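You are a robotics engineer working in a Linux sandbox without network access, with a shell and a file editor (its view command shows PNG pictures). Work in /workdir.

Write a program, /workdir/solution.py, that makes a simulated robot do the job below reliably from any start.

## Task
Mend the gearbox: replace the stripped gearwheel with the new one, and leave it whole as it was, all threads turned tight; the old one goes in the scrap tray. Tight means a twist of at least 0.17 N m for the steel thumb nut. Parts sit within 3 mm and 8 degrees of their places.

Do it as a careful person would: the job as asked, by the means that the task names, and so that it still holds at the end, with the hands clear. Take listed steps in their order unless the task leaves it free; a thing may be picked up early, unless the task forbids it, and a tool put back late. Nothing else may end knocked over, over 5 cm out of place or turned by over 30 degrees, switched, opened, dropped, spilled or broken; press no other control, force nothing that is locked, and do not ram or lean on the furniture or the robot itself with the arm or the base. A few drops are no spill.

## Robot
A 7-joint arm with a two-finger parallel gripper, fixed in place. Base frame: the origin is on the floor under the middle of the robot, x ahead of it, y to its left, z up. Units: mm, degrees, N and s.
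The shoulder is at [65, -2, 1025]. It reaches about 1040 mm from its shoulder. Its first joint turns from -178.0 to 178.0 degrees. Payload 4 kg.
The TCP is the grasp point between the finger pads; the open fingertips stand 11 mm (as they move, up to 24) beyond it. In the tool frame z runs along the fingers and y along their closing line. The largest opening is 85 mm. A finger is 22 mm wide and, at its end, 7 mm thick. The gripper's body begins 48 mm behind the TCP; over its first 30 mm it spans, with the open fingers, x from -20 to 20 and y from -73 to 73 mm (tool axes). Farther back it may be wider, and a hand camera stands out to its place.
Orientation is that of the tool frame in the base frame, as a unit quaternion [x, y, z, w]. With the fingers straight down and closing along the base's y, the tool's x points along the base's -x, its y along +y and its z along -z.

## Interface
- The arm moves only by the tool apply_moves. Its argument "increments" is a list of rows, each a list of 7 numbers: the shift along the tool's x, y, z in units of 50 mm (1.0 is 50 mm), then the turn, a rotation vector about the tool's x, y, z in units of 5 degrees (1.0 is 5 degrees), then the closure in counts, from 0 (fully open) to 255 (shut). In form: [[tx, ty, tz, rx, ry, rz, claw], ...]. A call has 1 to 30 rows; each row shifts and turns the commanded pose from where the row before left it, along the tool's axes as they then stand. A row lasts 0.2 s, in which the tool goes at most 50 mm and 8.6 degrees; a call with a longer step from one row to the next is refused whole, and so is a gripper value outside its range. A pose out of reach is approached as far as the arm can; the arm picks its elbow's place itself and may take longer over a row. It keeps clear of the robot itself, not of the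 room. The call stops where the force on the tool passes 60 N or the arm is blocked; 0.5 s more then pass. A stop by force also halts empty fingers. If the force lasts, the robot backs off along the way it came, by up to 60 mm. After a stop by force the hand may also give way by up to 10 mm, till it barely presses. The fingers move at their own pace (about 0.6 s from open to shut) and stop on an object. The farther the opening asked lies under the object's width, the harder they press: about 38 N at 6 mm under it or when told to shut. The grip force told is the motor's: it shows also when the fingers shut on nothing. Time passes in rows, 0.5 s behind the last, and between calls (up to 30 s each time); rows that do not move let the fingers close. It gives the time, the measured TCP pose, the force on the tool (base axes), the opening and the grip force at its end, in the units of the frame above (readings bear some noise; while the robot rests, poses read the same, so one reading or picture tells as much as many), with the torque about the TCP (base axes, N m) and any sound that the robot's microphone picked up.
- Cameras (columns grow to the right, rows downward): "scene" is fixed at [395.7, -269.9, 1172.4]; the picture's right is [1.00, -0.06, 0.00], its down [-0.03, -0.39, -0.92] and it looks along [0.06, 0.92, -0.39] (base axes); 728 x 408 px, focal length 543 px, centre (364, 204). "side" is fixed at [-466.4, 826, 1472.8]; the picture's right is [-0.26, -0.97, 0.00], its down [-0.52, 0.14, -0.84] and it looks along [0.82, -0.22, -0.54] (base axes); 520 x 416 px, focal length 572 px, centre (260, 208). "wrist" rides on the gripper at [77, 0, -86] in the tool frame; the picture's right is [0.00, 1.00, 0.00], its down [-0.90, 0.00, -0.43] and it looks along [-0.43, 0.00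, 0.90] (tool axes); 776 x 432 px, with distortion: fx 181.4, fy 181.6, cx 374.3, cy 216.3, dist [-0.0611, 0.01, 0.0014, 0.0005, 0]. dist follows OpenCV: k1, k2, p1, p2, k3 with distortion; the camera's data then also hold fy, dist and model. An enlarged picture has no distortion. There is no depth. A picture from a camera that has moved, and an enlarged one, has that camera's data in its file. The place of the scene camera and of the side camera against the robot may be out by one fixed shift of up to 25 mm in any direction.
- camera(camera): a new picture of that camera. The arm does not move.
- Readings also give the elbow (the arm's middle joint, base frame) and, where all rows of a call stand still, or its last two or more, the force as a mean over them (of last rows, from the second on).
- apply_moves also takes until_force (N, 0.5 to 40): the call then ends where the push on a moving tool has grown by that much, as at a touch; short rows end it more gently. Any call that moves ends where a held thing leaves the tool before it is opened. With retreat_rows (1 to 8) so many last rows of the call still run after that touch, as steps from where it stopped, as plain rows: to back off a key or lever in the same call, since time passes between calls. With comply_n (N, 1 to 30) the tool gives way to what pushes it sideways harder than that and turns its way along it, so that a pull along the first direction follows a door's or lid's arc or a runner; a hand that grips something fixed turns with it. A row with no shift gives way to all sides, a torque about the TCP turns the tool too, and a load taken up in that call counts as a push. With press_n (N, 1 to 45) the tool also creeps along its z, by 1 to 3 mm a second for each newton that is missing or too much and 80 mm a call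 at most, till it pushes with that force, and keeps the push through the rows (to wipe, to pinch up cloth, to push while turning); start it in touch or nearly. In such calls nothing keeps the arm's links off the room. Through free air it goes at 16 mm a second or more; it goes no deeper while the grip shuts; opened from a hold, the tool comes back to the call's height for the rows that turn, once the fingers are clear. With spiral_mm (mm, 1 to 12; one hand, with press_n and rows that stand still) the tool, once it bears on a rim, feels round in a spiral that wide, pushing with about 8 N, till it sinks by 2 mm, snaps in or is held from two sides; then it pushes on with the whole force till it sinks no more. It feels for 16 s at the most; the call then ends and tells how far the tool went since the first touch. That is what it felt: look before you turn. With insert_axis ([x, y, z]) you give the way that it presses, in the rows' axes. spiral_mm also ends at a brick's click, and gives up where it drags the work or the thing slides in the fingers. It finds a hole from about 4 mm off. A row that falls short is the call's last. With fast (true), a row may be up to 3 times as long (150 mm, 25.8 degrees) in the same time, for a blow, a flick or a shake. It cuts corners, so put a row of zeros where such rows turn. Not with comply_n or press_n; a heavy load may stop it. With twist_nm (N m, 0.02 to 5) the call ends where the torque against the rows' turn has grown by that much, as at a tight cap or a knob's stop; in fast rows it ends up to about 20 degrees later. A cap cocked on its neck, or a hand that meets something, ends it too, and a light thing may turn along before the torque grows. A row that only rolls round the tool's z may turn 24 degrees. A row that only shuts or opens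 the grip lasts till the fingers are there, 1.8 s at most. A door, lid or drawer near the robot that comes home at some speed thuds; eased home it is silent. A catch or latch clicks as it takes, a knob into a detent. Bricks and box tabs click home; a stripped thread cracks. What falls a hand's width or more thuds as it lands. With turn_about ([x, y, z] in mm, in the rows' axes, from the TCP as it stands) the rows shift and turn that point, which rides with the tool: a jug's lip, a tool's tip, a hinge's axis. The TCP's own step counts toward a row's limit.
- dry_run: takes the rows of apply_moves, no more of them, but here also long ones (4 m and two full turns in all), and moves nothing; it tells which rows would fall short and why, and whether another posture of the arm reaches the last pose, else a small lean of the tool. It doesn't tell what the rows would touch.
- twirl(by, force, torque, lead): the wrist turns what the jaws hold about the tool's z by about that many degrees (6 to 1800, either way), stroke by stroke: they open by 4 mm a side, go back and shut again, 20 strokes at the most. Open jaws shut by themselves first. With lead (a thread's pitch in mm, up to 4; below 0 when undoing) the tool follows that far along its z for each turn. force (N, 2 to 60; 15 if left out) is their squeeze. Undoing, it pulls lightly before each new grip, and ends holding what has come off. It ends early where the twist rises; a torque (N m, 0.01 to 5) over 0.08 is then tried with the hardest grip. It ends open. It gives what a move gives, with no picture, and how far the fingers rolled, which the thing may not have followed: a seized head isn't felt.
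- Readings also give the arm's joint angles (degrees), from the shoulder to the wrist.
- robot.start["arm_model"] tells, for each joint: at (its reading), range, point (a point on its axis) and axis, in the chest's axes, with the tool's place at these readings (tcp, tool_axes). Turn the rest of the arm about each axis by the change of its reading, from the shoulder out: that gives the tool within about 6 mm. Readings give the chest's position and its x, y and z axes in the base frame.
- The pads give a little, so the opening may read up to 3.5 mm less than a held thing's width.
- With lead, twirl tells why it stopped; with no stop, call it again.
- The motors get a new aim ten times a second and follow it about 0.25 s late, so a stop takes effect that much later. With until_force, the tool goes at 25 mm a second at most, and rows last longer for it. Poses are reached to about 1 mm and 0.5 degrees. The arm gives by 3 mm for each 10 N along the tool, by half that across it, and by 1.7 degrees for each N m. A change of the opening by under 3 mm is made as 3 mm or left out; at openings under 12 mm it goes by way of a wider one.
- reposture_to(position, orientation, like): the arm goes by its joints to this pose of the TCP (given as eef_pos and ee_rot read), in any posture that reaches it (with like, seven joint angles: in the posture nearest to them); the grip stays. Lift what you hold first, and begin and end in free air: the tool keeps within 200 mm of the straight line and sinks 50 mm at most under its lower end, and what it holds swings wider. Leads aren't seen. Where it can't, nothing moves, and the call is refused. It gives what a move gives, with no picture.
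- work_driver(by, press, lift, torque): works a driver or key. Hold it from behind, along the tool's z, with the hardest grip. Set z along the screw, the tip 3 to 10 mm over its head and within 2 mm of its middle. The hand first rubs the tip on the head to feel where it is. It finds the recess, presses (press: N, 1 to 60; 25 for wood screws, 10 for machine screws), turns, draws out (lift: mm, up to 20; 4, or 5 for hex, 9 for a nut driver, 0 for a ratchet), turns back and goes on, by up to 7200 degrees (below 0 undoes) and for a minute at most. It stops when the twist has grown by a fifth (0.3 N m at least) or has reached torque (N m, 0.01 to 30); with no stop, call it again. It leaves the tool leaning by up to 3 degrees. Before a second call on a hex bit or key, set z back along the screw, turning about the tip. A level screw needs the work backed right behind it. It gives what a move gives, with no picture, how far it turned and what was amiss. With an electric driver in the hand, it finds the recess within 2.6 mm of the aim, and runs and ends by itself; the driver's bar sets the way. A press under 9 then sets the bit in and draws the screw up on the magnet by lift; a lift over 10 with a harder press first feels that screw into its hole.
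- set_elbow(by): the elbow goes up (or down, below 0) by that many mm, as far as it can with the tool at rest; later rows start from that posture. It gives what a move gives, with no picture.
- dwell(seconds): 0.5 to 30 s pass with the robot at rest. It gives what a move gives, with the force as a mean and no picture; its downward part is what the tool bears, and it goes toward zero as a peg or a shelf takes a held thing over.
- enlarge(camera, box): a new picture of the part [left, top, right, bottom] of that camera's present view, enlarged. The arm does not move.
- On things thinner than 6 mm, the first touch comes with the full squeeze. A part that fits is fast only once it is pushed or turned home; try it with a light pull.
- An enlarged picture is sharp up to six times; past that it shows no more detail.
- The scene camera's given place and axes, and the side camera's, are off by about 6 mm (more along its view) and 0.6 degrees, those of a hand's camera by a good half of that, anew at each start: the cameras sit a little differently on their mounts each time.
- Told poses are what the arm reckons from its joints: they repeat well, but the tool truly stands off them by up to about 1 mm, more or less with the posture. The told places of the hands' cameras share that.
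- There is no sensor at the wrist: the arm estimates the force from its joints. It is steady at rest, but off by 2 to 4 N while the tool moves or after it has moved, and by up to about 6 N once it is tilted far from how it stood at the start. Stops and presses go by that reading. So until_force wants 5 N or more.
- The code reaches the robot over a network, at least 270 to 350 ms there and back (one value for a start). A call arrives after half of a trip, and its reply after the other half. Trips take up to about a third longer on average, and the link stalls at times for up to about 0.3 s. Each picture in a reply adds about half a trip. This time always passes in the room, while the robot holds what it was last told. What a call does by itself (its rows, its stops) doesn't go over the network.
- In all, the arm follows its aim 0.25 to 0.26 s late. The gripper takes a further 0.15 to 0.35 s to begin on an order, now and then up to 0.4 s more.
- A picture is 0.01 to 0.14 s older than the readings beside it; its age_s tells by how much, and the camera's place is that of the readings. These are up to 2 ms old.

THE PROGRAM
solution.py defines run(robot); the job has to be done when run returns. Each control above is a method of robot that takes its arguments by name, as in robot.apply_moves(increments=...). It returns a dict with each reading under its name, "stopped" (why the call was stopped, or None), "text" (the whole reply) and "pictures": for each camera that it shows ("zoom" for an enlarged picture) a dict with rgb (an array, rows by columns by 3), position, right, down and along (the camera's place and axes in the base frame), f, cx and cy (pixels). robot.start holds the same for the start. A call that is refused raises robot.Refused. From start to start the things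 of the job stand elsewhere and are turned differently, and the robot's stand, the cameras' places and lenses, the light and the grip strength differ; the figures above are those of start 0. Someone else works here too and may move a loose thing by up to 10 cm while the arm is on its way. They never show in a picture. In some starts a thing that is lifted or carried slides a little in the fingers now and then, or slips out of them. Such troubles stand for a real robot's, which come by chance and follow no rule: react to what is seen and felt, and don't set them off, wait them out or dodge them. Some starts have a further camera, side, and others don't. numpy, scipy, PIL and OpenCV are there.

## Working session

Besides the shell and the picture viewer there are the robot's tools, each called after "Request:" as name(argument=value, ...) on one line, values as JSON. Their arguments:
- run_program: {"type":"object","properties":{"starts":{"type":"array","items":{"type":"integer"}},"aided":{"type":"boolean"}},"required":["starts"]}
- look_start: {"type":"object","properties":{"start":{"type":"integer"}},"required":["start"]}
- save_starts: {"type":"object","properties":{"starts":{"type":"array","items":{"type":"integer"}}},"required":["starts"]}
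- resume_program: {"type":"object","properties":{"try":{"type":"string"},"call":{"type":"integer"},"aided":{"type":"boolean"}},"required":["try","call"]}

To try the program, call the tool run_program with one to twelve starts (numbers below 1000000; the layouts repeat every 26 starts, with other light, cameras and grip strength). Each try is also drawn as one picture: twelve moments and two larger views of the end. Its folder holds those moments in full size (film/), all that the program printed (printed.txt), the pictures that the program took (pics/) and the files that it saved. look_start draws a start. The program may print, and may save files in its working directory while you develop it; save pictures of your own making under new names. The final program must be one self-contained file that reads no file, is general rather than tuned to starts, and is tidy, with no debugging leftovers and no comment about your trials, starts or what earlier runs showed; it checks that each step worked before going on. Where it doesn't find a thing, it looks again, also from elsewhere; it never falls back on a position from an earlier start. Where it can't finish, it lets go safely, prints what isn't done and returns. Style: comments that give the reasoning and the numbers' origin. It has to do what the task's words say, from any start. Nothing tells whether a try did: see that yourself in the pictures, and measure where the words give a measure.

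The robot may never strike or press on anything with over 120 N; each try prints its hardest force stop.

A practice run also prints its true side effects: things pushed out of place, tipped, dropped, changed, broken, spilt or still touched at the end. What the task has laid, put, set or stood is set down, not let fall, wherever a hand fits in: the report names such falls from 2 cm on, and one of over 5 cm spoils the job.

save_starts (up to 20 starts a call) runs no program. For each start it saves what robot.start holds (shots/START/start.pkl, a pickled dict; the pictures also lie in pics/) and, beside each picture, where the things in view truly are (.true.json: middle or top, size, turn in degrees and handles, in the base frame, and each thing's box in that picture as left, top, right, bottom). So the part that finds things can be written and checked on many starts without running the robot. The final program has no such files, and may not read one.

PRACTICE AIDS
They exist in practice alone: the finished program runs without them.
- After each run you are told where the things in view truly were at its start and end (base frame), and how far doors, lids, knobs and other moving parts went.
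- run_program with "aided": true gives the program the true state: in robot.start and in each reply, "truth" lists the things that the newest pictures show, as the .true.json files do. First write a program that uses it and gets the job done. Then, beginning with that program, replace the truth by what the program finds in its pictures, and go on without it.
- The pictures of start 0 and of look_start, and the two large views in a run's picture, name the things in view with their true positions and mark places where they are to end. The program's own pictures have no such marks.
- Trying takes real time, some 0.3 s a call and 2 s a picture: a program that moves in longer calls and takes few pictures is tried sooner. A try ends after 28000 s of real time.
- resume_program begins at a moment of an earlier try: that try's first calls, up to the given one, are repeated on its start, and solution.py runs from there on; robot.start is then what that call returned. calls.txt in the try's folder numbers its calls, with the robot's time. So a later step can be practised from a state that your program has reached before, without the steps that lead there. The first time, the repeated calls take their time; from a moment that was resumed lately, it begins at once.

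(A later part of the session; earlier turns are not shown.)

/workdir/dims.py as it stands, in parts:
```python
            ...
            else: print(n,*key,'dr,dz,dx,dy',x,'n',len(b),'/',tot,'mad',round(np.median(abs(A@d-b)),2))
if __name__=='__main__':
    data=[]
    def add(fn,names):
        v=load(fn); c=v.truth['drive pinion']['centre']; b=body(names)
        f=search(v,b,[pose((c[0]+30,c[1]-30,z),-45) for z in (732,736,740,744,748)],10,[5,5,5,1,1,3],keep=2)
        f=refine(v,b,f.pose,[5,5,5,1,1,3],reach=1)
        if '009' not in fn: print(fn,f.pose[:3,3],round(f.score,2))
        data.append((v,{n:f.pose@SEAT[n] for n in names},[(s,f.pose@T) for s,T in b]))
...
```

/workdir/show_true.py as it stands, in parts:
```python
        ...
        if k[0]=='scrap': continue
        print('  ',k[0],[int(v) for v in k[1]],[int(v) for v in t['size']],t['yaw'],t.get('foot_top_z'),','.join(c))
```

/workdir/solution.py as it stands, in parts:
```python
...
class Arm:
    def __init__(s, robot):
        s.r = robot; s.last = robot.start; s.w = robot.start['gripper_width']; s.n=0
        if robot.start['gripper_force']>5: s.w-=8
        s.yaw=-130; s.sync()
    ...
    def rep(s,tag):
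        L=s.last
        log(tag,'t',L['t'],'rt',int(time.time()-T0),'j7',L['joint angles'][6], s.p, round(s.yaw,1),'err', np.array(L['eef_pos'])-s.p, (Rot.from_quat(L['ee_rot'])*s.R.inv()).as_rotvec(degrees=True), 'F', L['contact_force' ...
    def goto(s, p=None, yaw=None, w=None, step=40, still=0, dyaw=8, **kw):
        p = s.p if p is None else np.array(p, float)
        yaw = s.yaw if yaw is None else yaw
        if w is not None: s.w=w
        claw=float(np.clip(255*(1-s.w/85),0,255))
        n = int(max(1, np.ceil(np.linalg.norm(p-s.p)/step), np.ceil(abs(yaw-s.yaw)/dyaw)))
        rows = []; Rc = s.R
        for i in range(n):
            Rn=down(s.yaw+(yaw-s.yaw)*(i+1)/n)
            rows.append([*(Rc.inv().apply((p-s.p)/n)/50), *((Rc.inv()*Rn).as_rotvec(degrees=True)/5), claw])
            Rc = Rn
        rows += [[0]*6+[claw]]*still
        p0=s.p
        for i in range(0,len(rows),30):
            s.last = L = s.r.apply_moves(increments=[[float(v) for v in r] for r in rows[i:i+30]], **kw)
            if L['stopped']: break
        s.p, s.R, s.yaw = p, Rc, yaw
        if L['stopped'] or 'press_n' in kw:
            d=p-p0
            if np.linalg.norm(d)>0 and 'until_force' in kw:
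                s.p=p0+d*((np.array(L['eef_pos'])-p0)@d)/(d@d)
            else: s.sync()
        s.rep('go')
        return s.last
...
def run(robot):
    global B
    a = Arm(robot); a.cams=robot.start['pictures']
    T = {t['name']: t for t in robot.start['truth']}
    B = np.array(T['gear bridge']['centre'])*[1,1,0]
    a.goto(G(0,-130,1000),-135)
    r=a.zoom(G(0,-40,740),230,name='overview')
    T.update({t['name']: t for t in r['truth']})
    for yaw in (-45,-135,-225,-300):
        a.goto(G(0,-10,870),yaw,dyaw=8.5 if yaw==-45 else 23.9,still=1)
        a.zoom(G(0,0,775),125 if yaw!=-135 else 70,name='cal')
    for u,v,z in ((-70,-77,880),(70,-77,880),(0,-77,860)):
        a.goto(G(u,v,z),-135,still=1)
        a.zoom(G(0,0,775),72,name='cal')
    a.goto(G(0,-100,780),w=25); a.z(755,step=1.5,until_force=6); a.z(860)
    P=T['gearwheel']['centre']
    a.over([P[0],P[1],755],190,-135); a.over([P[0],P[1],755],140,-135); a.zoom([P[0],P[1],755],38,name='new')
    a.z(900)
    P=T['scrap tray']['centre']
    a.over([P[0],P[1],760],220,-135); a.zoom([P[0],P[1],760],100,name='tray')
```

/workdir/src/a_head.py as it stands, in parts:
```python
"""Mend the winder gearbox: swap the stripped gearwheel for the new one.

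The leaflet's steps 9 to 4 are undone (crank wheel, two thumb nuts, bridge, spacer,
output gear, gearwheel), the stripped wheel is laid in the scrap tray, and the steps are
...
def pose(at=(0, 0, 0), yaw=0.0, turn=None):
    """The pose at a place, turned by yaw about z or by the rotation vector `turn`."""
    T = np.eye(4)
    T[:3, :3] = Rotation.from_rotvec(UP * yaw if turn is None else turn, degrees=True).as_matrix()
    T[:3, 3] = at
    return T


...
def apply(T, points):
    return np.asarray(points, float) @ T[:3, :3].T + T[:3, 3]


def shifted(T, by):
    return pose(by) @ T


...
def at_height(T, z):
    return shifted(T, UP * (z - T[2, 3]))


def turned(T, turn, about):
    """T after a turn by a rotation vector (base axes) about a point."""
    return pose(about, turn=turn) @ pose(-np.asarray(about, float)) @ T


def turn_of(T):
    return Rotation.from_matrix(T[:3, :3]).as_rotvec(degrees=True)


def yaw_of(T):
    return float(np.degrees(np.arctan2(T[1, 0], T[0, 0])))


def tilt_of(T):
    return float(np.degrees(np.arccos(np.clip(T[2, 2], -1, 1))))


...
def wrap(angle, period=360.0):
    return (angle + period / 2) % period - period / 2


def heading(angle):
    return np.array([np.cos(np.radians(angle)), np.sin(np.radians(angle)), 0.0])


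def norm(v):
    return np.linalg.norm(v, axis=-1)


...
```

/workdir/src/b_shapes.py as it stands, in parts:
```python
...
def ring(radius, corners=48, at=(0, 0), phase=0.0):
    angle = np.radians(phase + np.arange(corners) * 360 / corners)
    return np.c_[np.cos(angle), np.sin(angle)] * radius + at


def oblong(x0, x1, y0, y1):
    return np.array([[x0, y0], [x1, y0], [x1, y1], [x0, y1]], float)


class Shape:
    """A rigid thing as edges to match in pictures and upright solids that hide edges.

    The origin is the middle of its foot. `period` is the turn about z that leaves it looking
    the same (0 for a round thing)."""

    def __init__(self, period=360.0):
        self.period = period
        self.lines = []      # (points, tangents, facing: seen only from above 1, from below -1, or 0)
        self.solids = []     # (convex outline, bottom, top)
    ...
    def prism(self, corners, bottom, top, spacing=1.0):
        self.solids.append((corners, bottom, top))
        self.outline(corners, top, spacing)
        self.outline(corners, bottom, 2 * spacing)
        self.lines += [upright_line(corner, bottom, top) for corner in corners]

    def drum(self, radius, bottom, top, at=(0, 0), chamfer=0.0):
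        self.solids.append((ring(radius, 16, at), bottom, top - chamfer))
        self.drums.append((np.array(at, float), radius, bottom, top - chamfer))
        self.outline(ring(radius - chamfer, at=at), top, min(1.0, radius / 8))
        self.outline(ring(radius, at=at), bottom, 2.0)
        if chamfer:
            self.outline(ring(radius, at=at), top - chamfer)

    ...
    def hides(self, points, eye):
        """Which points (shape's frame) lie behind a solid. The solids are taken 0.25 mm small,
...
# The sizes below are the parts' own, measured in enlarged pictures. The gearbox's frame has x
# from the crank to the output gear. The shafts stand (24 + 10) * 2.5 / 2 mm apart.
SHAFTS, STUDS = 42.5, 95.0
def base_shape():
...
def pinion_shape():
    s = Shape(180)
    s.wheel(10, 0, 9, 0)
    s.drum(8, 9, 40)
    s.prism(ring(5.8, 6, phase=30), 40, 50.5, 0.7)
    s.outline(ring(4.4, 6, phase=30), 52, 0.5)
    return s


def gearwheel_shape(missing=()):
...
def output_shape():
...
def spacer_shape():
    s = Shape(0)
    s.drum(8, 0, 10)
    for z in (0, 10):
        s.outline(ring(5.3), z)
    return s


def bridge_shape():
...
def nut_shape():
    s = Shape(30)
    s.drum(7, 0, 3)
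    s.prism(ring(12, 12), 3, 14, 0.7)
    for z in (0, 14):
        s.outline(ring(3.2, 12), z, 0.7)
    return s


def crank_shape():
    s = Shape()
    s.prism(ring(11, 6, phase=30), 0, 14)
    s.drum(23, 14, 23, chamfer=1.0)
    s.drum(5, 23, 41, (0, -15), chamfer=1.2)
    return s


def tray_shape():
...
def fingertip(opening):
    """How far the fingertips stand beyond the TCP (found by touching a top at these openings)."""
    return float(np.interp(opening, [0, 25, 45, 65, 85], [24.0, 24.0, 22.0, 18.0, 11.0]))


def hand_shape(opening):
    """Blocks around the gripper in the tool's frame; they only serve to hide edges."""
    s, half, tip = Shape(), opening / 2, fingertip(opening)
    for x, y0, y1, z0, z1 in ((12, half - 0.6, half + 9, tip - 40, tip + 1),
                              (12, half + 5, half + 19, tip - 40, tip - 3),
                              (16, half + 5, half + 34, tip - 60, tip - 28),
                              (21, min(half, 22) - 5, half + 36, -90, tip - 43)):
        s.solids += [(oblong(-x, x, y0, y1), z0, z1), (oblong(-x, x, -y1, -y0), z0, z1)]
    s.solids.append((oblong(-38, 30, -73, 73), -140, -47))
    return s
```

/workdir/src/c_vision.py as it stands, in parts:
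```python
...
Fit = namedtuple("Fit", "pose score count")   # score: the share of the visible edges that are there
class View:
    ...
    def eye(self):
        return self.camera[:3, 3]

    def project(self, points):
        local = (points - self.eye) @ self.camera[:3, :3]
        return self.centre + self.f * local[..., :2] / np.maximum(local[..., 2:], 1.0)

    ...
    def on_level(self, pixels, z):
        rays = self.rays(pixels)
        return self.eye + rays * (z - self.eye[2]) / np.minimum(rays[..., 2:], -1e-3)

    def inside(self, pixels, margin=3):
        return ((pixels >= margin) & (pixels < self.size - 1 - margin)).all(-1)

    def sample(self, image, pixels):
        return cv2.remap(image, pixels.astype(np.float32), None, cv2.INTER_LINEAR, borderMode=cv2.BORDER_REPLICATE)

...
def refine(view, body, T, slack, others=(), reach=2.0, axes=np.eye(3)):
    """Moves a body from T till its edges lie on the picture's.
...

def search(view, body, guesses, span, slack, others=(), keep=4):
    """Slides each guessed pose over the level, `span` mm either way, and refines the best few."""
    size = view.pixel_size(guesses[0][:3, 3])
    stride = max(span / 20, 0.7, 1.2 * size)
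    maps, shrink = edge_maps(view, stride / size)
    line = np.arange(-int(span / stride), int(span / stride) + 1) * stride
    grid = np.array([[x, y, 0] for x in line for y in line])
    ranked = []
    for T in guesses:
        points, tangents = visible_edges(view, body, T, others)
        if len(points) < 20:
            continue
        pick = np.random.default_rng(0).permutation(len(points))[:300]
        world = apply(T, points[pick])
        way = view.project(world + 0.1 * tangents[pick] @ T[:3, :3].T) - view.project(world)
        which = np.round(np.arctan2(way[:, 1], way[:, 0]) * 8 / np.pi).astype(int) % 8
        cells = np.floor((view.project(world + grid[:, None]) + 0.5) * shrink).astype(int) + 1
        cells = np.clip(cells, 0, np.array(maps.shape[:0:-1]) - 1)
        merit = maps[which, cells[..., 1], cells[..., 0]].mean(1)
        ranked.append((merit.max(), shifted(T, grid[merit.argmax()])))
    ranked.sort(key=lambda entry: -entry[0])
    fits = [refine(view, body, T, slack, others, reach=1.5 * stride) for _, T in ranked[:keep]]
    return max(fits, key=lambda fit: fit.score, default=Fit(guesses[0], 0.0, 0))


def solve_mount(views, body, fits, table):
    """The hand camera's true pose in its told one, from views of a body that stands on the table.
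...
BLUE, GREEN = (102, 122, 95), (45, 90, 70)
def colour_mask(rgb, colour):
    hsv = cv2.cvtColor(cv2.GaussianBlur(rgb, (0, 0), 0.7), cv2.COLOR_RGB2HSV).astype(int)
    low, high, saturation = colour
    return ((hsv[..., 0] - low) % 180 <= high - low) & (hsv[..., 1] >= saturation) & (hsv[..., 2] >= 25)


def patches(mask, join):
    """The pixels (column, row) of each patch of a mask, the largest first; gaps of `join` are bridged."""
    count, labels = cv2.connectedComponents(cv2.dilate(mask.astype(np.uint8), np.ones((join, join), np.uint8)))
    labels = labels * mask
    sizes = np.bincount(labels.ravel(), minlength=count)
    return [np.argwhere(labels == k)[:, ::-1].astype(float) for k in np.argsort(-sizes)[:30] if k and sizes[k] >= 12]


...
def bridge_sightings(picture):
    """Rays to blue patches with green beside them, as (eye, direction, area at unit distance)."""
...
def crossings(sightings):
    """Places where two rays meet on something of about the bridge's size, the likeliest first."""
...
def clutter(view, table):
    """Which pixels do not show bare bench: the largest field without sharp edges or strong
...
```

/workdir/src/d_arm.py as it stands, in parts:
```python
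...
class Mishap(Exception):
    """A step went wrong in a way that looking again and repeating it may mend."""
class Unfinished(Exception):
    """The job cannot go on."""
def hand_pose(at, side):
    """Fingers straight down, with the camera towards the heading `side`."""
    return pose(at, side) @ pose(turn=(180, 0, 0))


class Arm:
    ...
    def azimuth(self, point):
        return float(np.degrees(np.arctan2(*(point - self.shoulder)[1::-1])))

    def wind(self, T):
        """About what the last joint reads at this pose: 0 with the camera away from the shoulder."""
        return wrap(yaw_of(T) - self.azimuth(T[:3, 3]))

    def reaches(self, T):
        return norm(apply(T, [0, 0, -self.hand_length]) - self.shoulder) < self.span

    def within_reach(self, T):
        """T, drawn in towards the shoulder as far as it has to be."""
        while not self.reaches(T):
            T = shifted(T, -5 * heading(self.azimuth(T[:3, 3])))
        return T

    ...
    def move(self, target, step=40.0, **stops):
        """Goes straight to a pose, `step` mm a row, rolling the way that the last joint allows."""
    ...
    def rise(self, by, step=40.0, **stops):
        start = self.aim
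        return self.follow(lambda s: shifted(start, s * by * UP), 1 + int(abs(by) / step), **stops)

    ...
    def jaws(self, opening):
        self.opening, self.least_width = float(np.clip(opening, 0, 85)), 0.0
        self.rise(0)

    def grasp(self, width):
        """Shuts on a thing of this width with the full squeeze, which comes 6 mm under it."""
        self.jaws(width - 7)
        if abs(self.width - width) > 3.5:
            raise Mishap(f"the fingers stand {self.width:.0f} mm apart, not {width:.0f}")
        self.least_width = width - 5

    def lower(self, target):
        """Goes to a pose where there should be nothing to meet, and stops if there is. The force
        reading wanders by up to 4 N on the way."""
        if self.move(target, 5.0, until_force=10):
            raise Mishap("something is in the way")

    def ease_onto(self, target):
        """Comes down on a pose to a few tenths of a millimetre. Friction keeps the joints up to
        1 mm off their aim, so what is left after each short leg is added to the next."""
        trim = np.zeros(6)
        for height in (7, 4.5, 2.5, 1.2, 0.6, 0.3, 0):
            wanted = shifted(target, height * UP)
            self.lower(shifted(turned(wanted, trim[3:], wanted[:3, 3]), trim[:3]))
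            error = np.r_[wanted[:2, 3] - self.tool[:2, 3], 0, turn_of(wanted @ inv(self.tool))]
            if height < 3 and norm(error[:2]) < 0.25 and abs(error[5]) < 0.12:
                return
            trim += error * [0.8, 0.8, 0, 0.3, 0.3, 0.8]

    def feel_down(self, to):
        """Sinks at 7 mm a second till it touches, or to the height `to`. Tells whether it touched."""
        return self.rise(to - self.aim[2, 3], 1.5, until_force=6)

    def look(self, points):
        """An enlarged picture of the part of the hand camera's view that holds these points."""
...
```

View /workdir/pics/m.png

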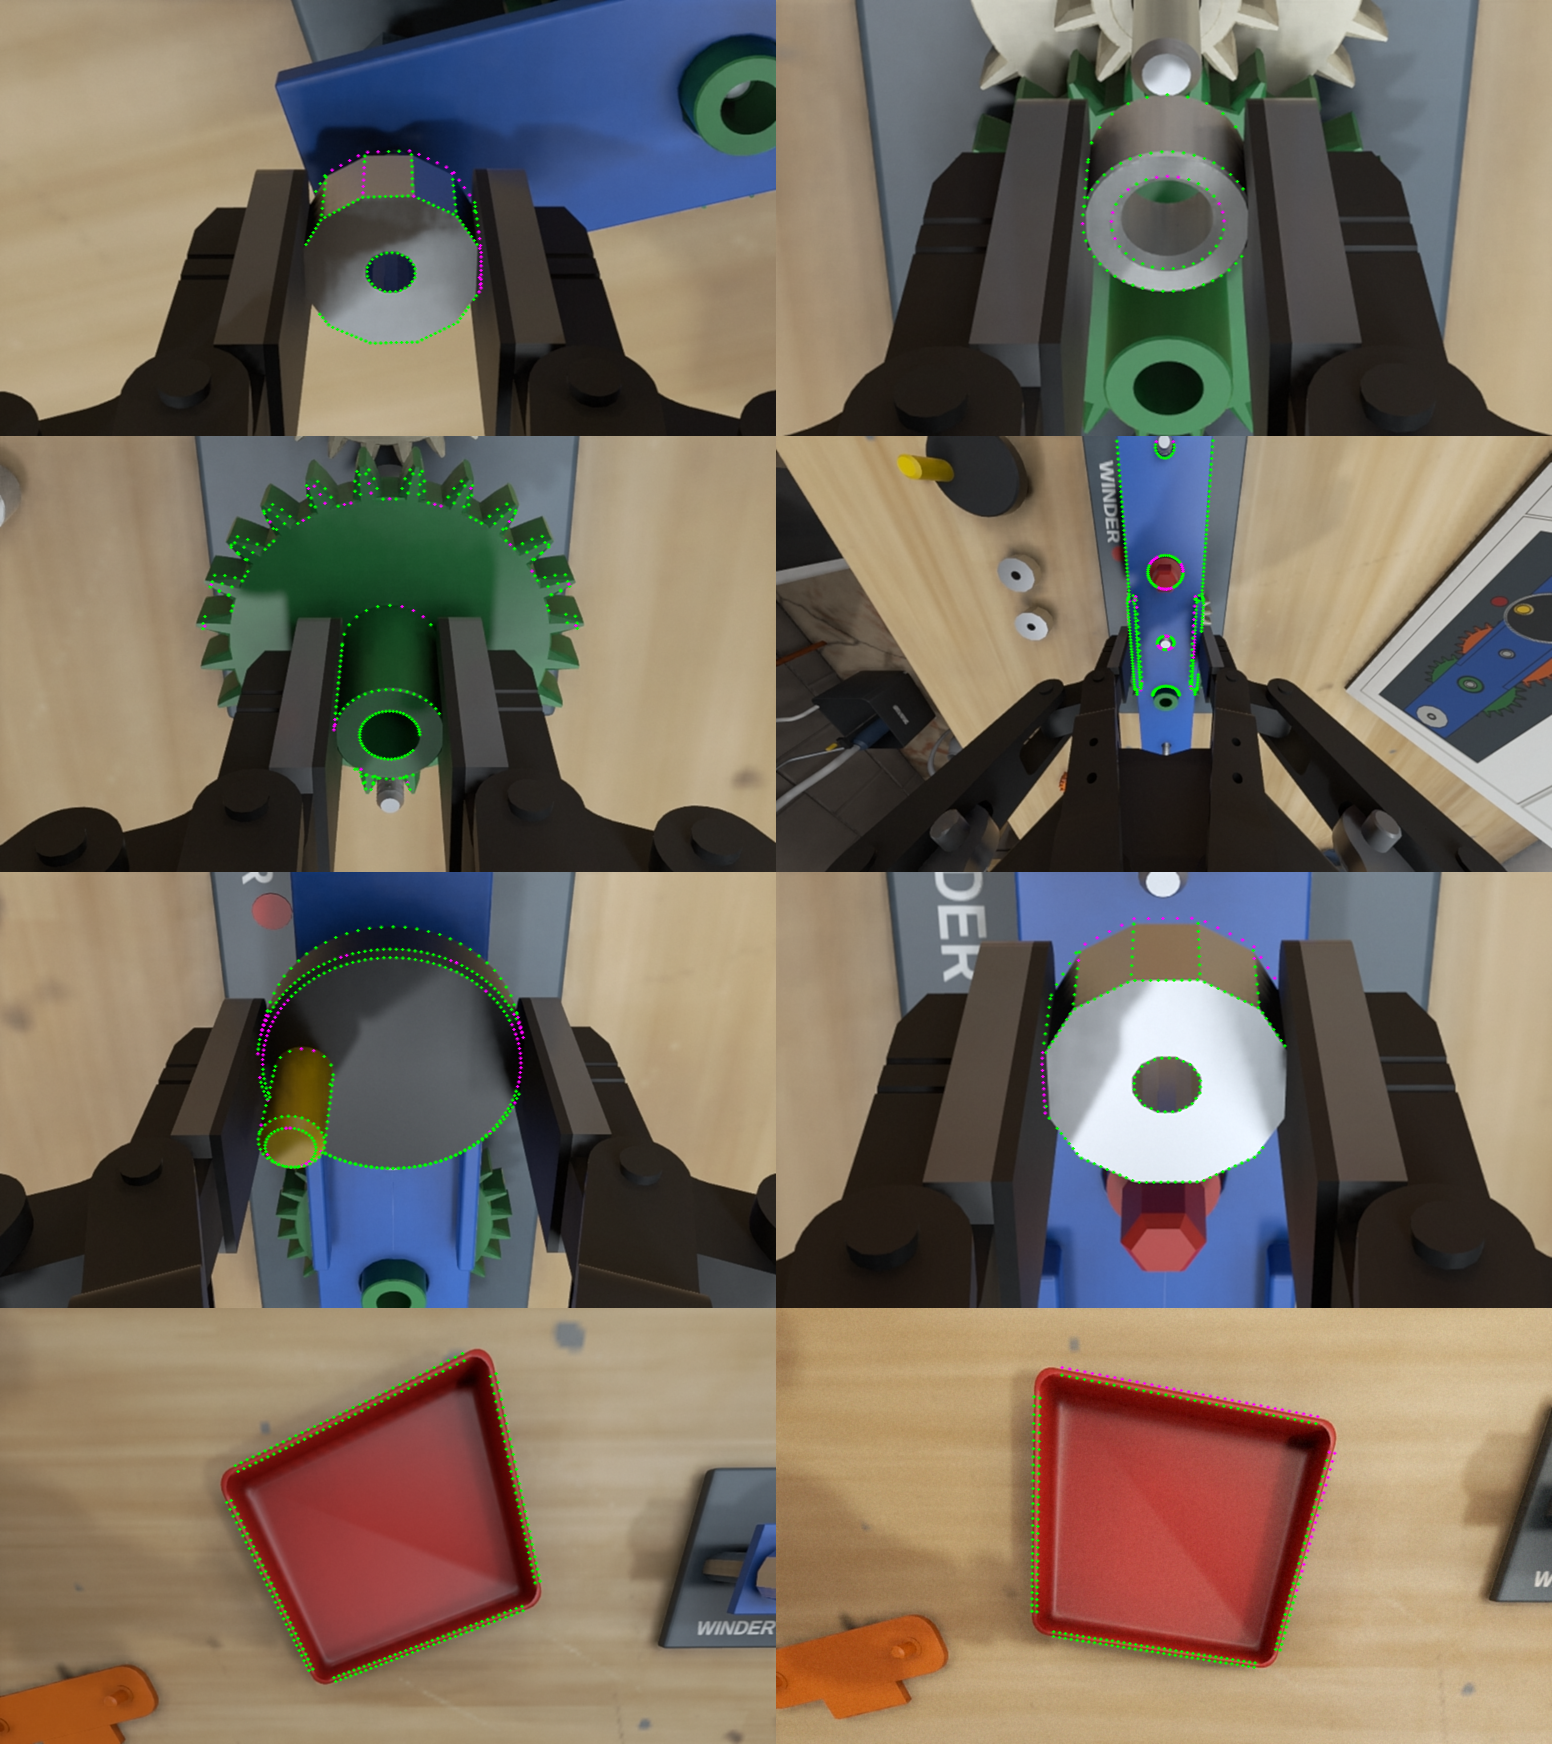

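```bash
cd /workdir && ls runs/009_start0/pics | head -8; df -h /workdir | tail -1; du -sh runs/009_start0/*; python3 - <<'E'
p='/workdir/src/b_shapes.py'; s=open(p).read()
s=s.replace('''    s.drum(7, 0, 3)
    s.prism(ring(12, 12), 3, 14, 0.7)''','''    s.drum(7, 0, 4)
    s.prism(ring(12, 12), 4, 14, 0.7)''')
s=s.replace("s.solids.append((oblong(-38, 30, -73, 73), -140, -47))","s.solids.append((oblong(-38, 23, -73, 73), -140, -50))")
s=s.replace('''    for z in (0, 10):
        s.outline(ring(5.3), z)''','''    for z in (0, 10):
        s.outline(ring(5.3), z)                                       # where the bore's chamfer begins''')
s=s.replace('''    s = Shape(180)
    for inset in (0.3, 2.7):''','''    s = Shape(180)
    s.solids += [(oblong(*wall), 0, 28) for wall in
                 ((-65, 65, -55, -52), (-65, 65, 52, 55), (-65, -62, -55, 55), (62, 65, -55, 55))]
    for inset in (0.3, 2.7):''')
open(p,'w').write(s)
p='/workdir/src/c_vision.py'; s=open(p).read()
s=s.replace("def search(view, body, guesses, span, slack, others=(), keep=4):","def search(view, body, guesses, span, slack, others=(), keep=4, axes=np.eye(3)):")
s=s.replace("fits = [refine(view, body, T, slack, others, reach=1.5 * stride) for","fits = [refine(view, body, T, slack, others, 1.5 * stride, axes) for")
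open(p,'w').write(s)
E
cat > src/e_job.py <<'E'
# ----------------------------------------------------------------------------- the job

SEEN = 0.6            # a thing that is there shows 0.7 to 0.95 of its edges
CLEARANCE = 12.0      # over the tallest thing, when going sideways
PITCH = 1.0           # of the M6 studs
THREAD = 6.5          # how far a nut rises before it is surely off its thread
STROKE = 300.0        # a whole number of the nut's flats, and within the last joint's range


class Part:
    """A loose thing. seat: its place in the gearbox's frame; entry: the height there of the top of
    what it slides onto; width: between the fingers; tips: how far the fingertips stay over its
    foot; sides: the camera's headings in its frame at which the fingers meet it squarely."""

    def __init__(self, name, shape, seat=(0, 0, 0), entry=0.0, width=0.0, tips=0.0, sides=range(0, 360, 15)):
        self.name, self.shape, self.seat, self.entry = name, shape, pose(seat), entry
        self.width, self.tips, self.sides = width, tips, sides
        self.body = [(shape, np.eye(4))]
        self.hull = shape.hull()
        self.pose = None
        self.mounted = False
        self.driver, self.ratio = None, 0.0       # the part that turns it, and by how much

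    def outline(self, T, margin):
        """The corners of a box around it at pose T."""
        low, high = self.hull.min(0) - [margin, margin, 0], self.hull.max(0) + [margin, margin, 0]
        return apply(T, [[x, y, z] for x in (low[0], high[0]) for y in (low[1], high[1]) for z in (low[2], high[2])])


class Repair:
    def __init__(self, robot):
        self.robot, self.arm = robot, Arm(robot)
        self.base = Part("gearbox", base_shape())
        self.pinion = Part("drive pinion", pinion_shape(), (-SHAFTS, 0, 12))
        self.old, self.new = (Part(name, gearwheel_shape(missing), (0, 0, 12), 51, 28.5, 11, range(0, 360, 36))
                              for name, missing in (("stripped gearwheel", range(16, 20)), ("new gearwheel", ())))
        self.output = Part("output gear", output_shape(), (SHAFTS, 0, 22), 47, 16, 13)
        self.spacer = Part("spacer", spacer_shape(), (0, 0, 33), 51, 16, 2)
        self.bridge = Part("bridge", bridge_shape(), (0, 0, 44), 58, 38, 1.5, (0, 180))
        self.nuts = [Part(f"thumb nut at the {end} end", nut_shape(), (x, 0, 49), 58, 23.2, 3, range(15, 360, 30))
                     for end, x in (("crank", -STUDS), ("output", STUDS))]
        self.crank = Part("crank wheel", crank_shape(), (-SHAFTS, 0, 52), 64, 46, 13)
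        self.tray = Part("scrap tray", tray_shape())
        for part, driver, ratio in ((self.new, self.pinion, -10 / 24), (self.output, self.new, -10 / 24),
                                    (self.crank, self.pinion, 1.0)):
            part.driver, part.ratio = driver, ratio
        self.covers = [self.crank, *self.nuts, self.bridge, self.spacer, self.output]   # as they come off
        self.parts = [self.base, self.pinion, self.old, *self.covers, self.new, self.tray]
        for part in self.parts[:-2]:
            part.mounted = True
        self.table = None                         # the height of the bench
        self.bench = None                         # the last overview and its clutter
        self.held, self.grip = None, None         # the part in the fingers, and its pose in the tool's frame

    # ------------------------------------------------------------------------- what is where

    def known(self, but=()):
        return [part for part in self.parts if part.pose is not None and part is not self.held and part not in but]

    def things(self, but=()):
        """Shapes and poses of all that is known, the held part included."""
        held = [(self.held.shape, self.arm.tool @ self.grip)] if self.held and self.held not in but else []
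        return [(part.shape, part.pose) for part in self.known(but)] + held

    def assembly(self):
        return [part for part in self.parts if part.mounted]

    def gearbox(self):
        """The base and all that is on it, as one body."""
        return [(part.shape, part.seat if part.pose is None else inv(self.base.pose) @ part.pose)
                for part in self.assembly()]

    def move_gearbox(self, T):
        for part, (_, inner) in zip(self.assembly(), self.gearbox()):
            part.pose = T @ inner

    def seat_of(self, part):
        """Where the part goes, turned to suit the one that drives it."""
        turn = part.ratio * wrap(yaw_of(inv(self.base.pose) @ part.driver.pose), 180) if part.driver else 0.0
        return self.base.pose @ part.seat @ pose(yaw=turn)

    def side_for(self, part):
        """The fingers have room across the gearbox, and the camera sees most when over its middle."""
        return yaw_of(self.base.pose) + (0 if part.seat[0, 3] < 0 else 180)

    def hand_for(self, part, place, grip):
        """The tool's pose that puts a part at a place, as near to side_for as its symmetry allows."""
        off, period = wrap(self.side_for(part) - yaw_of(place @ inv(grip))), part.shape.period
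        return place @ pose(yaw=round(off / period) * period if period else off) @ inv(grip)

    # ------------------------------------------------------------------------- getting about

    def safe_height(self, T):
        """The TCP's height at which the hand, turned like T, and its load pass over everything."""
        lowest = np.array([[0, 0, fingertip(0)]])
        if self.held:
            lowest = np.vstack([lowest, apply(self.grip, self.held.hull)])
        tallest = max(apply(part.pose, part.hull)[:, 2].max() for part in self.known())
        return tallest + CLEARANCE + T[2, 3] - apply(T, lowest)[:, 2].min()

    def climb(self):
        short = self.safe_height(self.arm.aim) - self.arm.aim[2, 3]
        if short > 2:
            self.arm.rise(short, 15.0)

    def travel(self, target):
        """Goes to the safe height over a pose, or to the pose if that is higher."""
        self.climb()
        self.arm.move(self.arm.within_reach(at_height(target, max(target[2, 3], self.safe_height(target)))), 30.0)

    def lookout(self, point):
        """A pose from which the hand camera sees 650 by 400 mm of bench around a point on it."""
        side = self.arm.azimuth(point)
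        if self.base.pose is not None:
            side -= wrap(side - yaw_of(self.base.pose) - 90, 180)
        return self.arm.within_reach(hand_pose(point - 90 * heading(side) + 260 * UP, side))

    def look_around(self, point, radius):
        return self.arm.look(point + np.c_[ring(radius, 12), np.zeros(12)])

    # ------------------------------------------------------------------------- finding things

    def find_gearbox(self):
        """Rays of two cameras say roughly where the blue bridge is; a look from above settles it."""
        arm = self.arm
        sightings = [s for picture in self.robot.start["pictures"].values() for s in bridge_sightings(picture)]
        first, tried = arm.aim, []
        for swing in (0, 25, -25, 50, -50):
            if swing:
                arm.move(turned(first, swing * UP, arm.shoulder))
                for camera in ("wrist", "scene"):
                    sightings += bridge_sightings(self.robot.camera(camera=camera)["pictures"][camera])
            for place in [p for p in crossings(sightings) if all(norm(p - q) > 30 for q in tried)][:2]:
                tried.append(place)
                above = self.lookout(place - 30 * UP)
                arm.move(arm.within_reach(at_height(above, max(above[2, 3], first[2, 3] - 80))))
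                fit = self.spot_gearbox(self.look_around(place, 170), place[2] - 49 + np.arange(-60, 61, 12))
                if fit.score > SEEN:
                    self.table = fit.pose[2, 3]
                    return self.move_gearbox(fit.pose)
        raise Unfinished("the gearbox was not found")

    def spot_gearbox(self, view, levels):
        """The gearbox anywhere in a picture from above, standing at one of these heights."""
        body, best = self.gearbox(), Fit(None, 0.0, 0)
        for pixels in patches(colour_mask(view.rgb, BLUE), 61)[:2]:
            guesses = []
            for level in levels:
                flat = view.on_level(pixels, level + 49)[:, :2].astype(np.float32)
                middle, (a, b), angle = cv2.minAreaRect(flat)
                guesses += [pose((*middle, level), angle + 90 * (a < b) + turn) for turn in (-3, 0, 3, 177, 180, 183)]
            fit = search(view, body, guesses, 50, [8, 8, 12, 0, 0, 3], keep=6)
            fit = refine(view, body, fit.pose, [3, 3, 5, 0, 0, 1])
            best = max(best, fit, key=lambda f: f.score)
        return best

    def calibrate(self):
        """Feels the bench's height, then finds how the hand camera sits on its mount."""
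        arm = self.arm
        self.survey()
        arm.jaws(25)
        probe = self.free_spot(self.spacer, inv(hand_pose(fingertip(25) * UP, 0)))
        self.travel(probe)
        arm.lower(shifted(probe, 22 * UP))
        if not arm.feel_down(probe[2, 3] - 20):
            raise Unfinished("the bench is not where the gearbox seems to stand")
        arm.rise(2.5)
        arm.rise(-5, 0.5, until_force=5)
        self.table = arm.tool[2, 3] - fingertip(25)
        self.move_gearbox(at_height(self.base.pose, self.table))
        self.climb()
        arm.opening = 85
        for _ in range(3):
            middle, body = self.base.pose[:3, 3], self.gearbox()
            out = arm.azimuth(middle)
            stands = [(-10, 0, roll) for roll in (-150, -75, 0, 75, 150)] + [(-77, 70, 30), (-77, -70, -30)]
            views, fits = [], []
            for ahead, left, roll in stands:
                self.travel(hand_pose(apply(pose(middle, out), [ahead, left, 0]), out + roll))
                view = arm.look(self.base.outline(self.base.pose, 15))
                guesses = [shifted(self.base.pose, z * UP) for z in (-8, -4, 0, 4, 8)]
                fit = search(view, body, guesses, 16, [5, 5, 5, 1, 1, 3], keep=2)
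                fit = refine(view, body, fit.pose, [5, 5, 5, 1, 1, 3], reach=1.0)
                if fit.score > SEEN:
                    views.append(view)
                    fits.append(fit)
            if len(views) >= 6:
                correction, T, error = solve_mount(views, body, fits, self.table)
                if error < 0.35:
                    arm.correction = correction
                    return self.move_gearbox(T)
            self.sight_gearbox()
        raise Unfinished("the pictures of the gearbox do not agree")

    def survey(self, point=None):
        """An overview of the bench, by default of the gearbox and the room in front of it."""
        if point is None:
            point = self.base.pose[:3, 3] - 40 * heading(yaw_of(self.lookout(self.base.pose[:3, 3])))
        self.travel(self.lookout(point))
        view = self.look_around(point, 230)
        self.bench = view, clutter(view, self.table)

    def sight_gearbox(self):
        """Finds the gearbox anew from where the hand is; every touch may have nudged it."""
        body, others = self.gearbox(), self.things(but=self.assembly())
        last = at_height(self.base.pose, self.table)
        view = self.arm.look(self.base.outline(last, 8))
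        for span, turns in ((4, (-1.5, 0, 1.5)), (40, range(-20, 21, 2))):
            fit = search(view, body, [last @ pose(yaw=t) for t in turns], span, [3, 3, 0.5, 0, 0, 2], others, keep=2)
            if fit.score > SEEN:
                return self.move_gearbox(refine(view, body, fit.pose, [1, 1, 0.3, 0, 0, 1], others, 0.8).pose)
        raise Unfinished("the gearbox is not where it was")

    def sight_on_shaft(self, part):
        """Looks for a part anywhere along its shaft, and measures its height and turn."""
        seat = self.base.pose @ part.seat
        near = wrap(yaw_of(inv(seat) @ part.pose), part.shape.period or 360)
        reach = 0 if part is self.bridge else min(part.shape.period / 2, 18)
        guesses = [seat @ pose(z * UP, near + turn) for z in np.arange(0, max(part.entry - part.seat[2, 3], 1), 2)
                   for turn in np.arange(-reach, reach + 1, 3)]
        view = self.arm.look(np.vstack([part.outline(T, 4) for T in (guesses[0], guesses[-1])]))
        fit = search(view, part.body, guesses, 1, [0.3, 0.3, 1.5, 0, 0, 3], self.things(but=[part]), keep=6)
        if fit.score > SEEN and norm(fit.pose[:2, 3] - seat[:2, 3]) < 2:
            part.pose = fit.pose
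            return True
        return False

    def sight_loose(self, part, near, span):
        """Looks for a part that stands on its foot within `span` of a pose, turned any way."""
        view = self.arm.look(part.outline(near, span + 4))
        step = min(np.degrees(2.0 / norm(part.hull[:, :2]).max()), 6)
        others, slack = self.things(but=[part]), [3, 3, 0, 0, 0, 4]
        guesses = [near @ pose(yaw=turn) for turn in np.arange(0, part.shape.period or 1, step)]
        fit = search(view, part.body, guesses, span, slack, others, keep=8)
        if part in (self.new, self.old):          # one tooth on, only the small wheel tells the difference
            fit = max((refine(view, part.body, fit.pose @ pose(yaw=turn), slack, others, 0.6)
                       for turn in range(0, int(part.shape.period), 15)), key=lambda f: f.score)
        if fit.score > SEEN:
            part.pose = fit.pose
        return fit.score > SEEN

    def hover(self, part, T):
        self.travel(hand_pose(T[:3, 3], self.side_for(part)))

    def candidates(self, part):
        """Poses in the last overview at which something like the part stands, the likeliest first."""
        view, covered = self.bench
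        covered = covered.astype(np.uint8)
        for other in self.known(but=[part]):
            hull = view.project(apply(other.pose, np.vstack([other.hull, other.hull * [1, 1, 0]])))
            cv2.fillConvexPoly(covered, cv2.convexHull(hull.astype(np.int32)), 0)
        covered = cv2.morphologyEx(covered, cv2.MORPH_OPEN, np.ones((9, 9), np.uint8)).astype(bool)
        length, fits = np.ptp(part.hull[:, 0]), []
        for pixels in patches(covered, 1):
            flat = view.on_level(pixels, self.table + part.hull[:, 2].mean())[:, :2].astype(np.float32)
            middle, sides, _ = cv2.minAreaRect(flat)
            if 0.6 * length < max(sides) < 1.5 * length + 30:
                guesses = [pose((*middle, self.table), turn) for turn in np.arange(0, part.shape.period or 1, 4)]
                fits.append(search(view, part.body, guesses, 25, [3, 3, 0, 0, 0, 4], self.things(but=[part])))
        return [fit.pose for fit in sorted(fits, key=lambda f: -f.score)[:3] if fit.score > 0.4]

    def find(self, part):
        """Finds a part from right above: where it was last, or else anywhere on the bench."""
        if part.pose is not None:
            self.hover(part, part.pose)
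            if part.mounted:
                part.mounted = False
                self.sight_gearbox()
                part.mounted = self.sight_on_shaft(part)
                if part.mounted:
                    return
            elif self.sight_loose(part, part.pose, 12):
                return
        middle = self.base.pose[:3, 3] - 40 * heading(yaw_of(self.lookout(self.base.pose[:3, 3])))
        for along in (0, 220, -220):
            self.survey(middle + along * self.base.pose[:3, 0])
            for guess in self.candidates(part):
                self.hover(part, guess)
                if self.sight_loose(part, guess, 12):
                    return
        raise Unfinished(f"the {part.name} was not found")

    def free_spot(self, part, grip):
        """The tool's pose that sets the part on bare bench on the near side of the gearbox, as
        close to its seat as there is room for it and for the opened fingers."""
        view, covered = self.bench
        box = at_height(self.base.pose, self.table)
        line = np.arange(-320, 321, 2.0)
        cells = np.dstack([*np.meshgrid(line, line), np.zeros((len(line),) * 2)])
        pixels = view.project(apply(box, cells))
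        bare = (view.inside(pixels) & (view.sample(covered.astype(np.uint8), pixels) == 0)).astype(np.uint8)
        for other in self.known():
            flat = apply(inv(box) @ other.pose, other.hull)[:, :2]
            cv2.fillConvexPoly(bare, cv2.convexHull(((flat - line[0]) / 2).astype(np.int32)), 0)
        hand = self.hand_for(part, box, grip)
        fingers = np.c_[oblong(-12, 12, -part.width / 2 - 26, part.width / 2 + 26), np.full(4, 12)]
        footprint = np.zeros((131, 131), np.uint8)
        for points in (fingers, apply(grip, part.hull)):
            flat = apply(inv(box) @ hand, points)[:, :2]
            cv2.fillConvexPoly(footprint, cv2.convexHull((flat / 2 + 65).astype(np.int32)), 1)
        footprint = cv2.dilate(footprint, np.ones((9, 9), np.uint8))               # 8 mm to spare
        spots = cells[cv2.erode(bare, footprint, borderValue=0) > 0]
        spots = spots[spots[:, 1] * apply(inv(box), self.arm.shoulder)[1] >= 0]
        for spot in spots[np.argsort(norm(spots - part.seat[:3, 3]))]:
            T = shifted(hand, box[:3, :3] @ spot)
            if self.arm.reaches(shifted(T, 110 * UP)):
                return T
        raise Unfinished(f"there is no room on the bench for the {part.name}")

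    # ------------------------------------------------------------------------- taking and setting down

    def grasp_pose(self, part):
        """Of the ways to take a part, one with room for the fingers that suits its seat."""
        arm, seat, options = self.arm, self.base.pose @ part.seat, []
        hand = hand_shape(part.width + 12)
        around = np.vstack([apply(other.pose, other.hull) for other in self.known(but=[part])])
        for side in part.sides:
            tips = apply(part.pose, part.tips * UP)
            upright = hand_pose(tips + fingertip(part.width) * UP, yaw_of(part.pose) + side)
            outward = upright[:3, 1] * np.sign(np.cos(np.radians(arm.wind(upright))))
            for lean in range(0, 31, 3):          # leaning about the closing line keeps the pads upright
                T = shifted(turned(upright, lean * outward, tips), 11 * np.sin(np.radians(lean)) * UP)
                if arm.reaches(shifted(T, 110 * UP)) and abs(arm.wind(T)) < 165:
                    at_seat = self.hand_for(part, seat, inv(T) @ part.pose)
                    blocked = hand.hides(apply(inv(T), around), apply(inv(T), tips - 1e5 * UP)).sum()
                    options.append((20 * blocked + 10 * lean + abs(wrap(yaw_of(at_seat) - self.side_for(part)))
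                                    + 0.05 * abs(arm.wind(T) - arm.wind(arm.aim)), T))
                    break
        if not options:
            raise Unfinished(f"the {part.name} is out of reach")
        return min(options, key=lambda option: option[0])[1]

    def reach_for(self, part, T):
        self.climb()
        self.arm.opening = part.width + 12
        self.travel(T)
        self.arm.ease_onto(T)

    def pick(self, part):
        arm = self.arm
        if part in self.nuts and part.mounted:
            self.unscrew(part)
        else:
            self.reach_for(part, self.grasp_pose(part))
            arm.grasp(part.width)
        # Its height is known as long as it stands, so one picture fixes the rest.
        view = arm.look(part.outline(part.pose, 4))
        fit = search(view, part.body, [part.pose @ pose(yaw=t) for t in (-3, 0, 3)], 2.5, [2, 2, 0, 0, 0, 3],
                     self.things(but=[part]))
        if fit.score < SEEN:
            raise Mishap("it is not between the fingers as it should be")
        self.held, self.grip, part.mounted = part, inv(arm.tool) @ fit.pose, False
        if arm.rise(self.safe_height(arm.aim) - arm.aim[2, 3], 5.0, until_force=12):
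            raise Mishap("it sticks")

    def check_grip(self):
        """Measures the held part's pose anew, as it may have slid between the pads."""
        part, tool = self.held, self.arm.tool
        T, axes = tool @ self.grip, tool[:3, :3]
        view = self.arm.look(np.vstack([part.outline(T, 4), part.outline(shifted(T, -8 * UP), 4)]))
        still = refine(view, part.body, T, [0.3, 0.3, 0, 0, 0, 0.5], reach=0.6, axes=axes)
        pinch = apply(tool, [0, 0, fingertip(part.width) - 4])
        guesses = [turned(shifted(T, -sunk * UP), swing * axes[:, 1], pinch)
                   for sunk in (0, 2, 4, 6, 9) for swing in (-16, -10, -5, 0, 5, 10, 16)]
        slid = search(view, part.body, guesses, 6, [2, 0.5, 2, 0, 4, 2], keep=6, axes=axes)
        fit = slid if slid.score > still.score + 0.08 else still
        if fit.score < SEEN:
            raise Mishap("it hangs askew in the fingers")
        self.grip = inv(tool) @ fit.pose

    def release(self):
        part, self.held = self.held, None
        part.pose = self.arm.tool @ self.grip
        self.arm.jaws(part.width + 12)

    def set_down(self, target):
        """Lowers the held part till it stands, with the tool near `target`, and lets go."""
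        self.travel(target)
        self.arm.lower(shifted(target, 8 * UP))
        if not self.arm.feel_down(target[2, 3] - 6):
            raise Mishap("there is nothing under it")
        self.release()

    def park(self, part):
        self.set_down(self.free_spot(part, self.grip))
        part.pose = pose((*part.pose[:2, 3], self.table), yaw_of(part.pose))

    def scrap(self, part):
        self.find(self.tray)
        floor = apply(self.tray.pose, 4 * UP)
        self.set_down(shifted(self.arm.aim, floor - (self.arm.aim @ self.grip)[:3, 3]))
        part.pose = pose((*part.pose[:2, 3], floor[2]), yaw_of(part.pose))

    def mount(self, part):
        """Slides the held part onto its shaft; the depth at which it stops tells how that went."""
        arm = self.arm
        for attempt in range(5):
            self.travel(self.hand_for(part, self.seat_of(part), self.grip))
            self.check_grip()
            self.sight_gearbox()
            if part.driver:
                self.sight_on_shaft(part.driver)
            home = self.hand_for(part, self.seat_of(part), self.grip)
            way = part.entry - part.seat[2, 3]
            arm.ease_onto(shifted(home, (way + 1.5) * UP))
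            arm.feel_down(home[2, 3] - 4)
            short = arm.tool[2, 3] - home[2, 3]
            for wiggle in (3, -6, 9, -12) if part.driver else ():
                if 1.2 < short < way - 2:
                    arm.rise(1.5)
                    arm.roll(wiggle)
                    arm.feel_down(home[2, 3] - 4)
                    short = arm.tool[2, 3] - home[2, 3]
            if short < (THREAD + 1 if part in self.nuts else 1.2):
                break
        else:
            raise Mishap("it does not go onto its shaft")
        part.mounted = True
        if part in self.nuts:
            self.screw_down(part)
        self.release()

    # ------------------------------------------------------------------------- threads

    def stroke_start(self, nut, way):
        """The grasp across two flats from which a stroke (way 1: anticlockwise) is centred in the wrist's range."""
        side = self.arm.azimuth(nut.pose[:3, 3]) - way * STROKE / 2
        side -= wrap(side - yaw_of(nut.pose) - 15, 30)
        return hand_pose(apply(nut.pose, (nut.tips + fingertip(nut.width)) * UP), side)

    def unscrew(self, nut):
        """Turns a nut off its thread and ends holding it."""
        arm, lead = self.arm, PITCH * STROKE / 360
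        self.reach_for(nut, shifted(self.stroke_start(nut, 1), lead / 2 * UP))
        for _ in range(12):
            arm.grasp(nut.width)
            arm.roll(STROKE)
            nut.pose = shifted(nut.pose, lead * UP)
            if nut.pose[2, 3] - self.seat_of(nut)[2, 3] > THREAD:
                # The gearbox is too light for a pull to show as force. But the arm gives, so it only
                # follows a short lift if the nut is free.
                before = arm.tool[2, 3]
                arm.rise(3.0)
                if arm.tool[2, 3] - before > 1.5:
                    nut.pose = shifted(nut.pose, (arm.tool[2, 3] - before) * UP)
                    return
                arm.rise(-3.0)
            arm.jaws(nut.width + 8)
            arm.rise(lead)
            arm.roll(-STROKE)
        raise Unfinished(f"the {nut.name} does not come off")

    def screw_down(self, nut):
        arm, lead = self.arm, PITCH * STROKE / 360
        left = 360 * (THREAD - 1.3) / PITCH
        arm.rise(-1.2)
        for stroke in range(12):
            if stroke:
                arm.jaws(nut.width + 8)
                arm.rise(-lead)
                arm.roll(STROKE)
                arm.grasp(nut.width)
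            room = 30 * round((arm.wind(arm.aim) + STROKE / 2) / 30)
            quick = float(np.clip(left, 0, room))
            left -= room
            if quick and arm.roll(-quick, twist_nm=0.4):
                return
            if room > quick and arm.roll(quick - room, 4.0, twist_nm=0.3):
                return
        raise Mishap("it does not come tight")

    # ------------------------------------------------------------------------- the steps

    def shift(self, part, put):
        self.find(part)
        self.pick(part)
        put(part)
        self.find(part)

    def run(self):
        self.find_gearbox()
        self.calibrate()
        self.find(self.tray)
        self.find(self.new)
        for part in self.covers:
            self.survey()
            self.shift(part, self.park)
        self.shift(self.old, self.scrap)
        for part in [self.new, *self.covers[::-1]]:
            self.shift(part, self.mount)
        self.survey()


def run(robot):
    Repair(robot).run()
E
cat > src/z_dev.py <<'E'


# ============================================================ DEV TAIL (not in the final program)
import time, pickle, traceback, sys, functools
np.set_printoptions(precision=2, suppress=True, linewidth=200)
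_LOG = open('log.txt', 'w'); _T0 = time.time(); _D = dict(n=0, calls=0, depth=0, job=None, meta=[], truth={}, t=0)
def log(*a): print('  ' * _D['depth'] + ' '.join(str(x) for x in a), file=_LOG, flush=True)
def _p(T):
    j = _D['job']
    if T is None: return 'None'
    s = f'{T[:3,3]} y{yaw_of(T):.2f} t{tilt_of(T):.1f}'
    if j is not None and j.base.pose is not None:
        B = inv(j.base.pose) @ T; s += f' box{B[:3,3]} y{yaw_of(B):.1f}'
    return s
def _s(x):
    if isinstance(x, Part): return x.name
    if isinstance(x, np.ndarray) and x.shape == (4, 4): return _p(x)
    if callable(x): return getattr(x, '__name__', '?')
    return str(x)[:60]
class _Robot:
    def __init__(s, r): s.r = r; s.start = r.start; s.Refused = r.Refused
    def __getattr__(s, name):
        def f(**kw):
            L = getattr(s.r, name)(**kw); _D['calls'] += 1
            if name == 'apply_moves':
                rows = np.array(kw['increments']); tot = rows.sum(0); _D['t'] = L['t']
                log(f"#{_D['calls']} t{L['t']} n{len(rows)} d{tot[:3]*50} r{tot[5]*5:.1f}", {k: v for k, v in kw.items() if k != 'increments'} or '', 'pos', L['eef_pos'], 'F', L['contact_force'], 'Tz', L['ft_torque'][2], 'w', L['gripper_width'], L['gripper_force'], 'j7', L['joint angles'][6], L['text'].split('1.0]]')[-1].strip().replace('\n', ' ')[:230])
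            elif 'pictures' in L:
                _D['n'] += 1; j = _D['job']
                for k, pic in L['pictures'].items():
                    cv2.imwrite(f"v{_D['calls']:04d}.jpg", pic['rgb'][:, :, ::-1], [1, 97, cv2.IMWRITE_JPEG_SAMPLING_FACTOR, cv2.IMWRITE_JPEG_SAMPLING_FACTOR_444])
                    _D['meta'].append(dict(call=_D['calls'], pic={a: b for a, b in pic.items() if a != 'rgb'}, tool=j.arm.tool, w=j.arm.width, corr=j.arm.correction, truth=L.get('truth'), state=_state(j)))
                log(f"#{_D['calls']} picture")
                for i, t in enumerate(L.get('truth') or []):
                    if 'centre' in t:
                        key = (t['name'], tuple(t['centre']), t['yaw'], t['tilt'])
                        if key not in _D['truth']: log('      TRUE', *key, t.get('foot_top_z'))
                        _D['truth'][key] = 1
            return L
        return f
def _state(j):
    return dict(table=j.table, held=j.held and j.held.name, grip=j.grip, parts={p.name: (p.pose, p.mounted) for p in j.parts})
def _trace(cls, name):
    fn = getattr(cls, name)
    @functools.wraps(fn)
    def g(self, *a, **k):
        log(f'> {name}', *[_s(x) for x in a], f'[rt {time.time()-_T0:.0f}]'); _D['depth'] += 1
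        try: r = fn(self, *a, **k)
        except Exception as e:
            if not getattr(e, '_told', 0): log('!!', type(e).__name__, e); e._told = 1
            raise
        finally: _D['depth'] -= 1
        if name == 'ease_onto': log('< eased', self.tool[:3, 3] - a[0][:3, 3], turn_of(self.tool @ inv(a[0])))
        elif name in ('pick', 'check_grip') and self.grip is not None: log('< grip', self.grip[:3, 3], 'axis', self.grip[:3, 2] * 57.3, 'yaw', round(yaw_of(self.grip), 2))
        elif name == 'calibrate': log('< cal', self.arm.correction[:3, 3], turn_of(self.arm.correction), 'table', self.table, _p(self.base.pose))
        elif r is not None: log('<', name, _s(r))
        return r
    setattr(cls, name, g)
for _n in 'find_gearbox calibrate survey sight_gearbox sight_on_shaft sight_loose candidates find free_spot grasp_pose pick check_grip release set_down park scrap mount unscrew screw_down shift tighten recover inspect'.split():
    if hasattr(Repair, _n): _trace(Repair, _n)
_trace(Arm, 'ease_onto')
def _fitlog(fn):
    def g(*a, **k):
        inner = _D.get('in'); _D['in'] = 1; t = time.process_time()
        try: f = fn(*a, **k)
        finally: _D['in'] = inner
        if not inner: log(f'= {fn.__name__} {f.score:.2f} n{f.count}', _p(f.pose), f'cpu{time.process_time()-t:.1f}')
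        return f
    return g
search = _fitlog(search); refine = _fitlog(refine)
_init = Repair.__init__
def _init2(self, robot): _init(self, robot); _D['job'] = self
Repair.__init__ = _init2
_run = run
def run(robot):
    try: _run(_Robot(robot))
    except Exception: log(traceback.format_exc()); print(traceback.format_exc()[-300:])
    finally: pickle.dump(_D['meta'], open('meta.pkl', 'wb'))
E
cat > build.sh <<'E'
#!/bin/bash
# build.sh [dev [extra files]] -> solution.py
cd /workdir
if [ "$1" = dev ]; then shift; cat src/[a-y]_*.py "$@" src/z_dev.py > solution.py; else cat src/[a-y]_*.py > solution.py; fi
python3 -m py_compile solution.py && wc -l solution.py
E
chmod +x build.sh; ./build.sh dev; python3 -m pyflakes solution.py 2>&1 | head
```

```text
000_scene.json
000_scene.png
000_side.json
000_side.png
000_wrist.json
000_wrist.png
002_zoom.json
002_zoom.png
/dev/vda        252G  1.8G   80G   3% /
4.0K	runs/009_start0/calls.txt
3.1M	runs/009_start0/film
1.3M	runs/009_start0/film.png
4.0K	runs/009_start0/log.txt
4.6M	runs/009_start0/pics
0	runs/009_start0/printed.txt
8.0K	runs/009_start0/solution.py
996K	runs/009_start0/z01_overview.pkl
332K	runs/009_start0/z01_overview.png
996K	runs/009_start0/z02_cal.pkl
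408K	runs/009_start0/z02_cal.png
996K	runs/009_start0/z03_cal.pkl
312K	runs/009_start0/z03_cal.png
996K	runs/009_start0/z04_cal.pkl
412K	runs/009_start0/z04_cal.png
996K	runs/009_start0/z05_cal.pkl
344K	runs/009_start0/z05_cal.png
996K	runs/009_start0/z06_cal.pkl
316K	runs/009_start0/z06_cal.png
996K	runs/009_start0/z07_cal.pkl
308K	runs/009_start0/z07_cal.png
996K	runs/009_start0/z08_cal.pkl
308K	runs/009_start0/z08_cal.png
996K	runs/009_start0/z09_new.pkl
320K	runs/009_start0/z09_new.png
996K	runs/009_start0/z10_tray.pkl
324K	runs/009_start0/z10_tray.png
1274 solution.py
python3.13: No module named pyflakes
```

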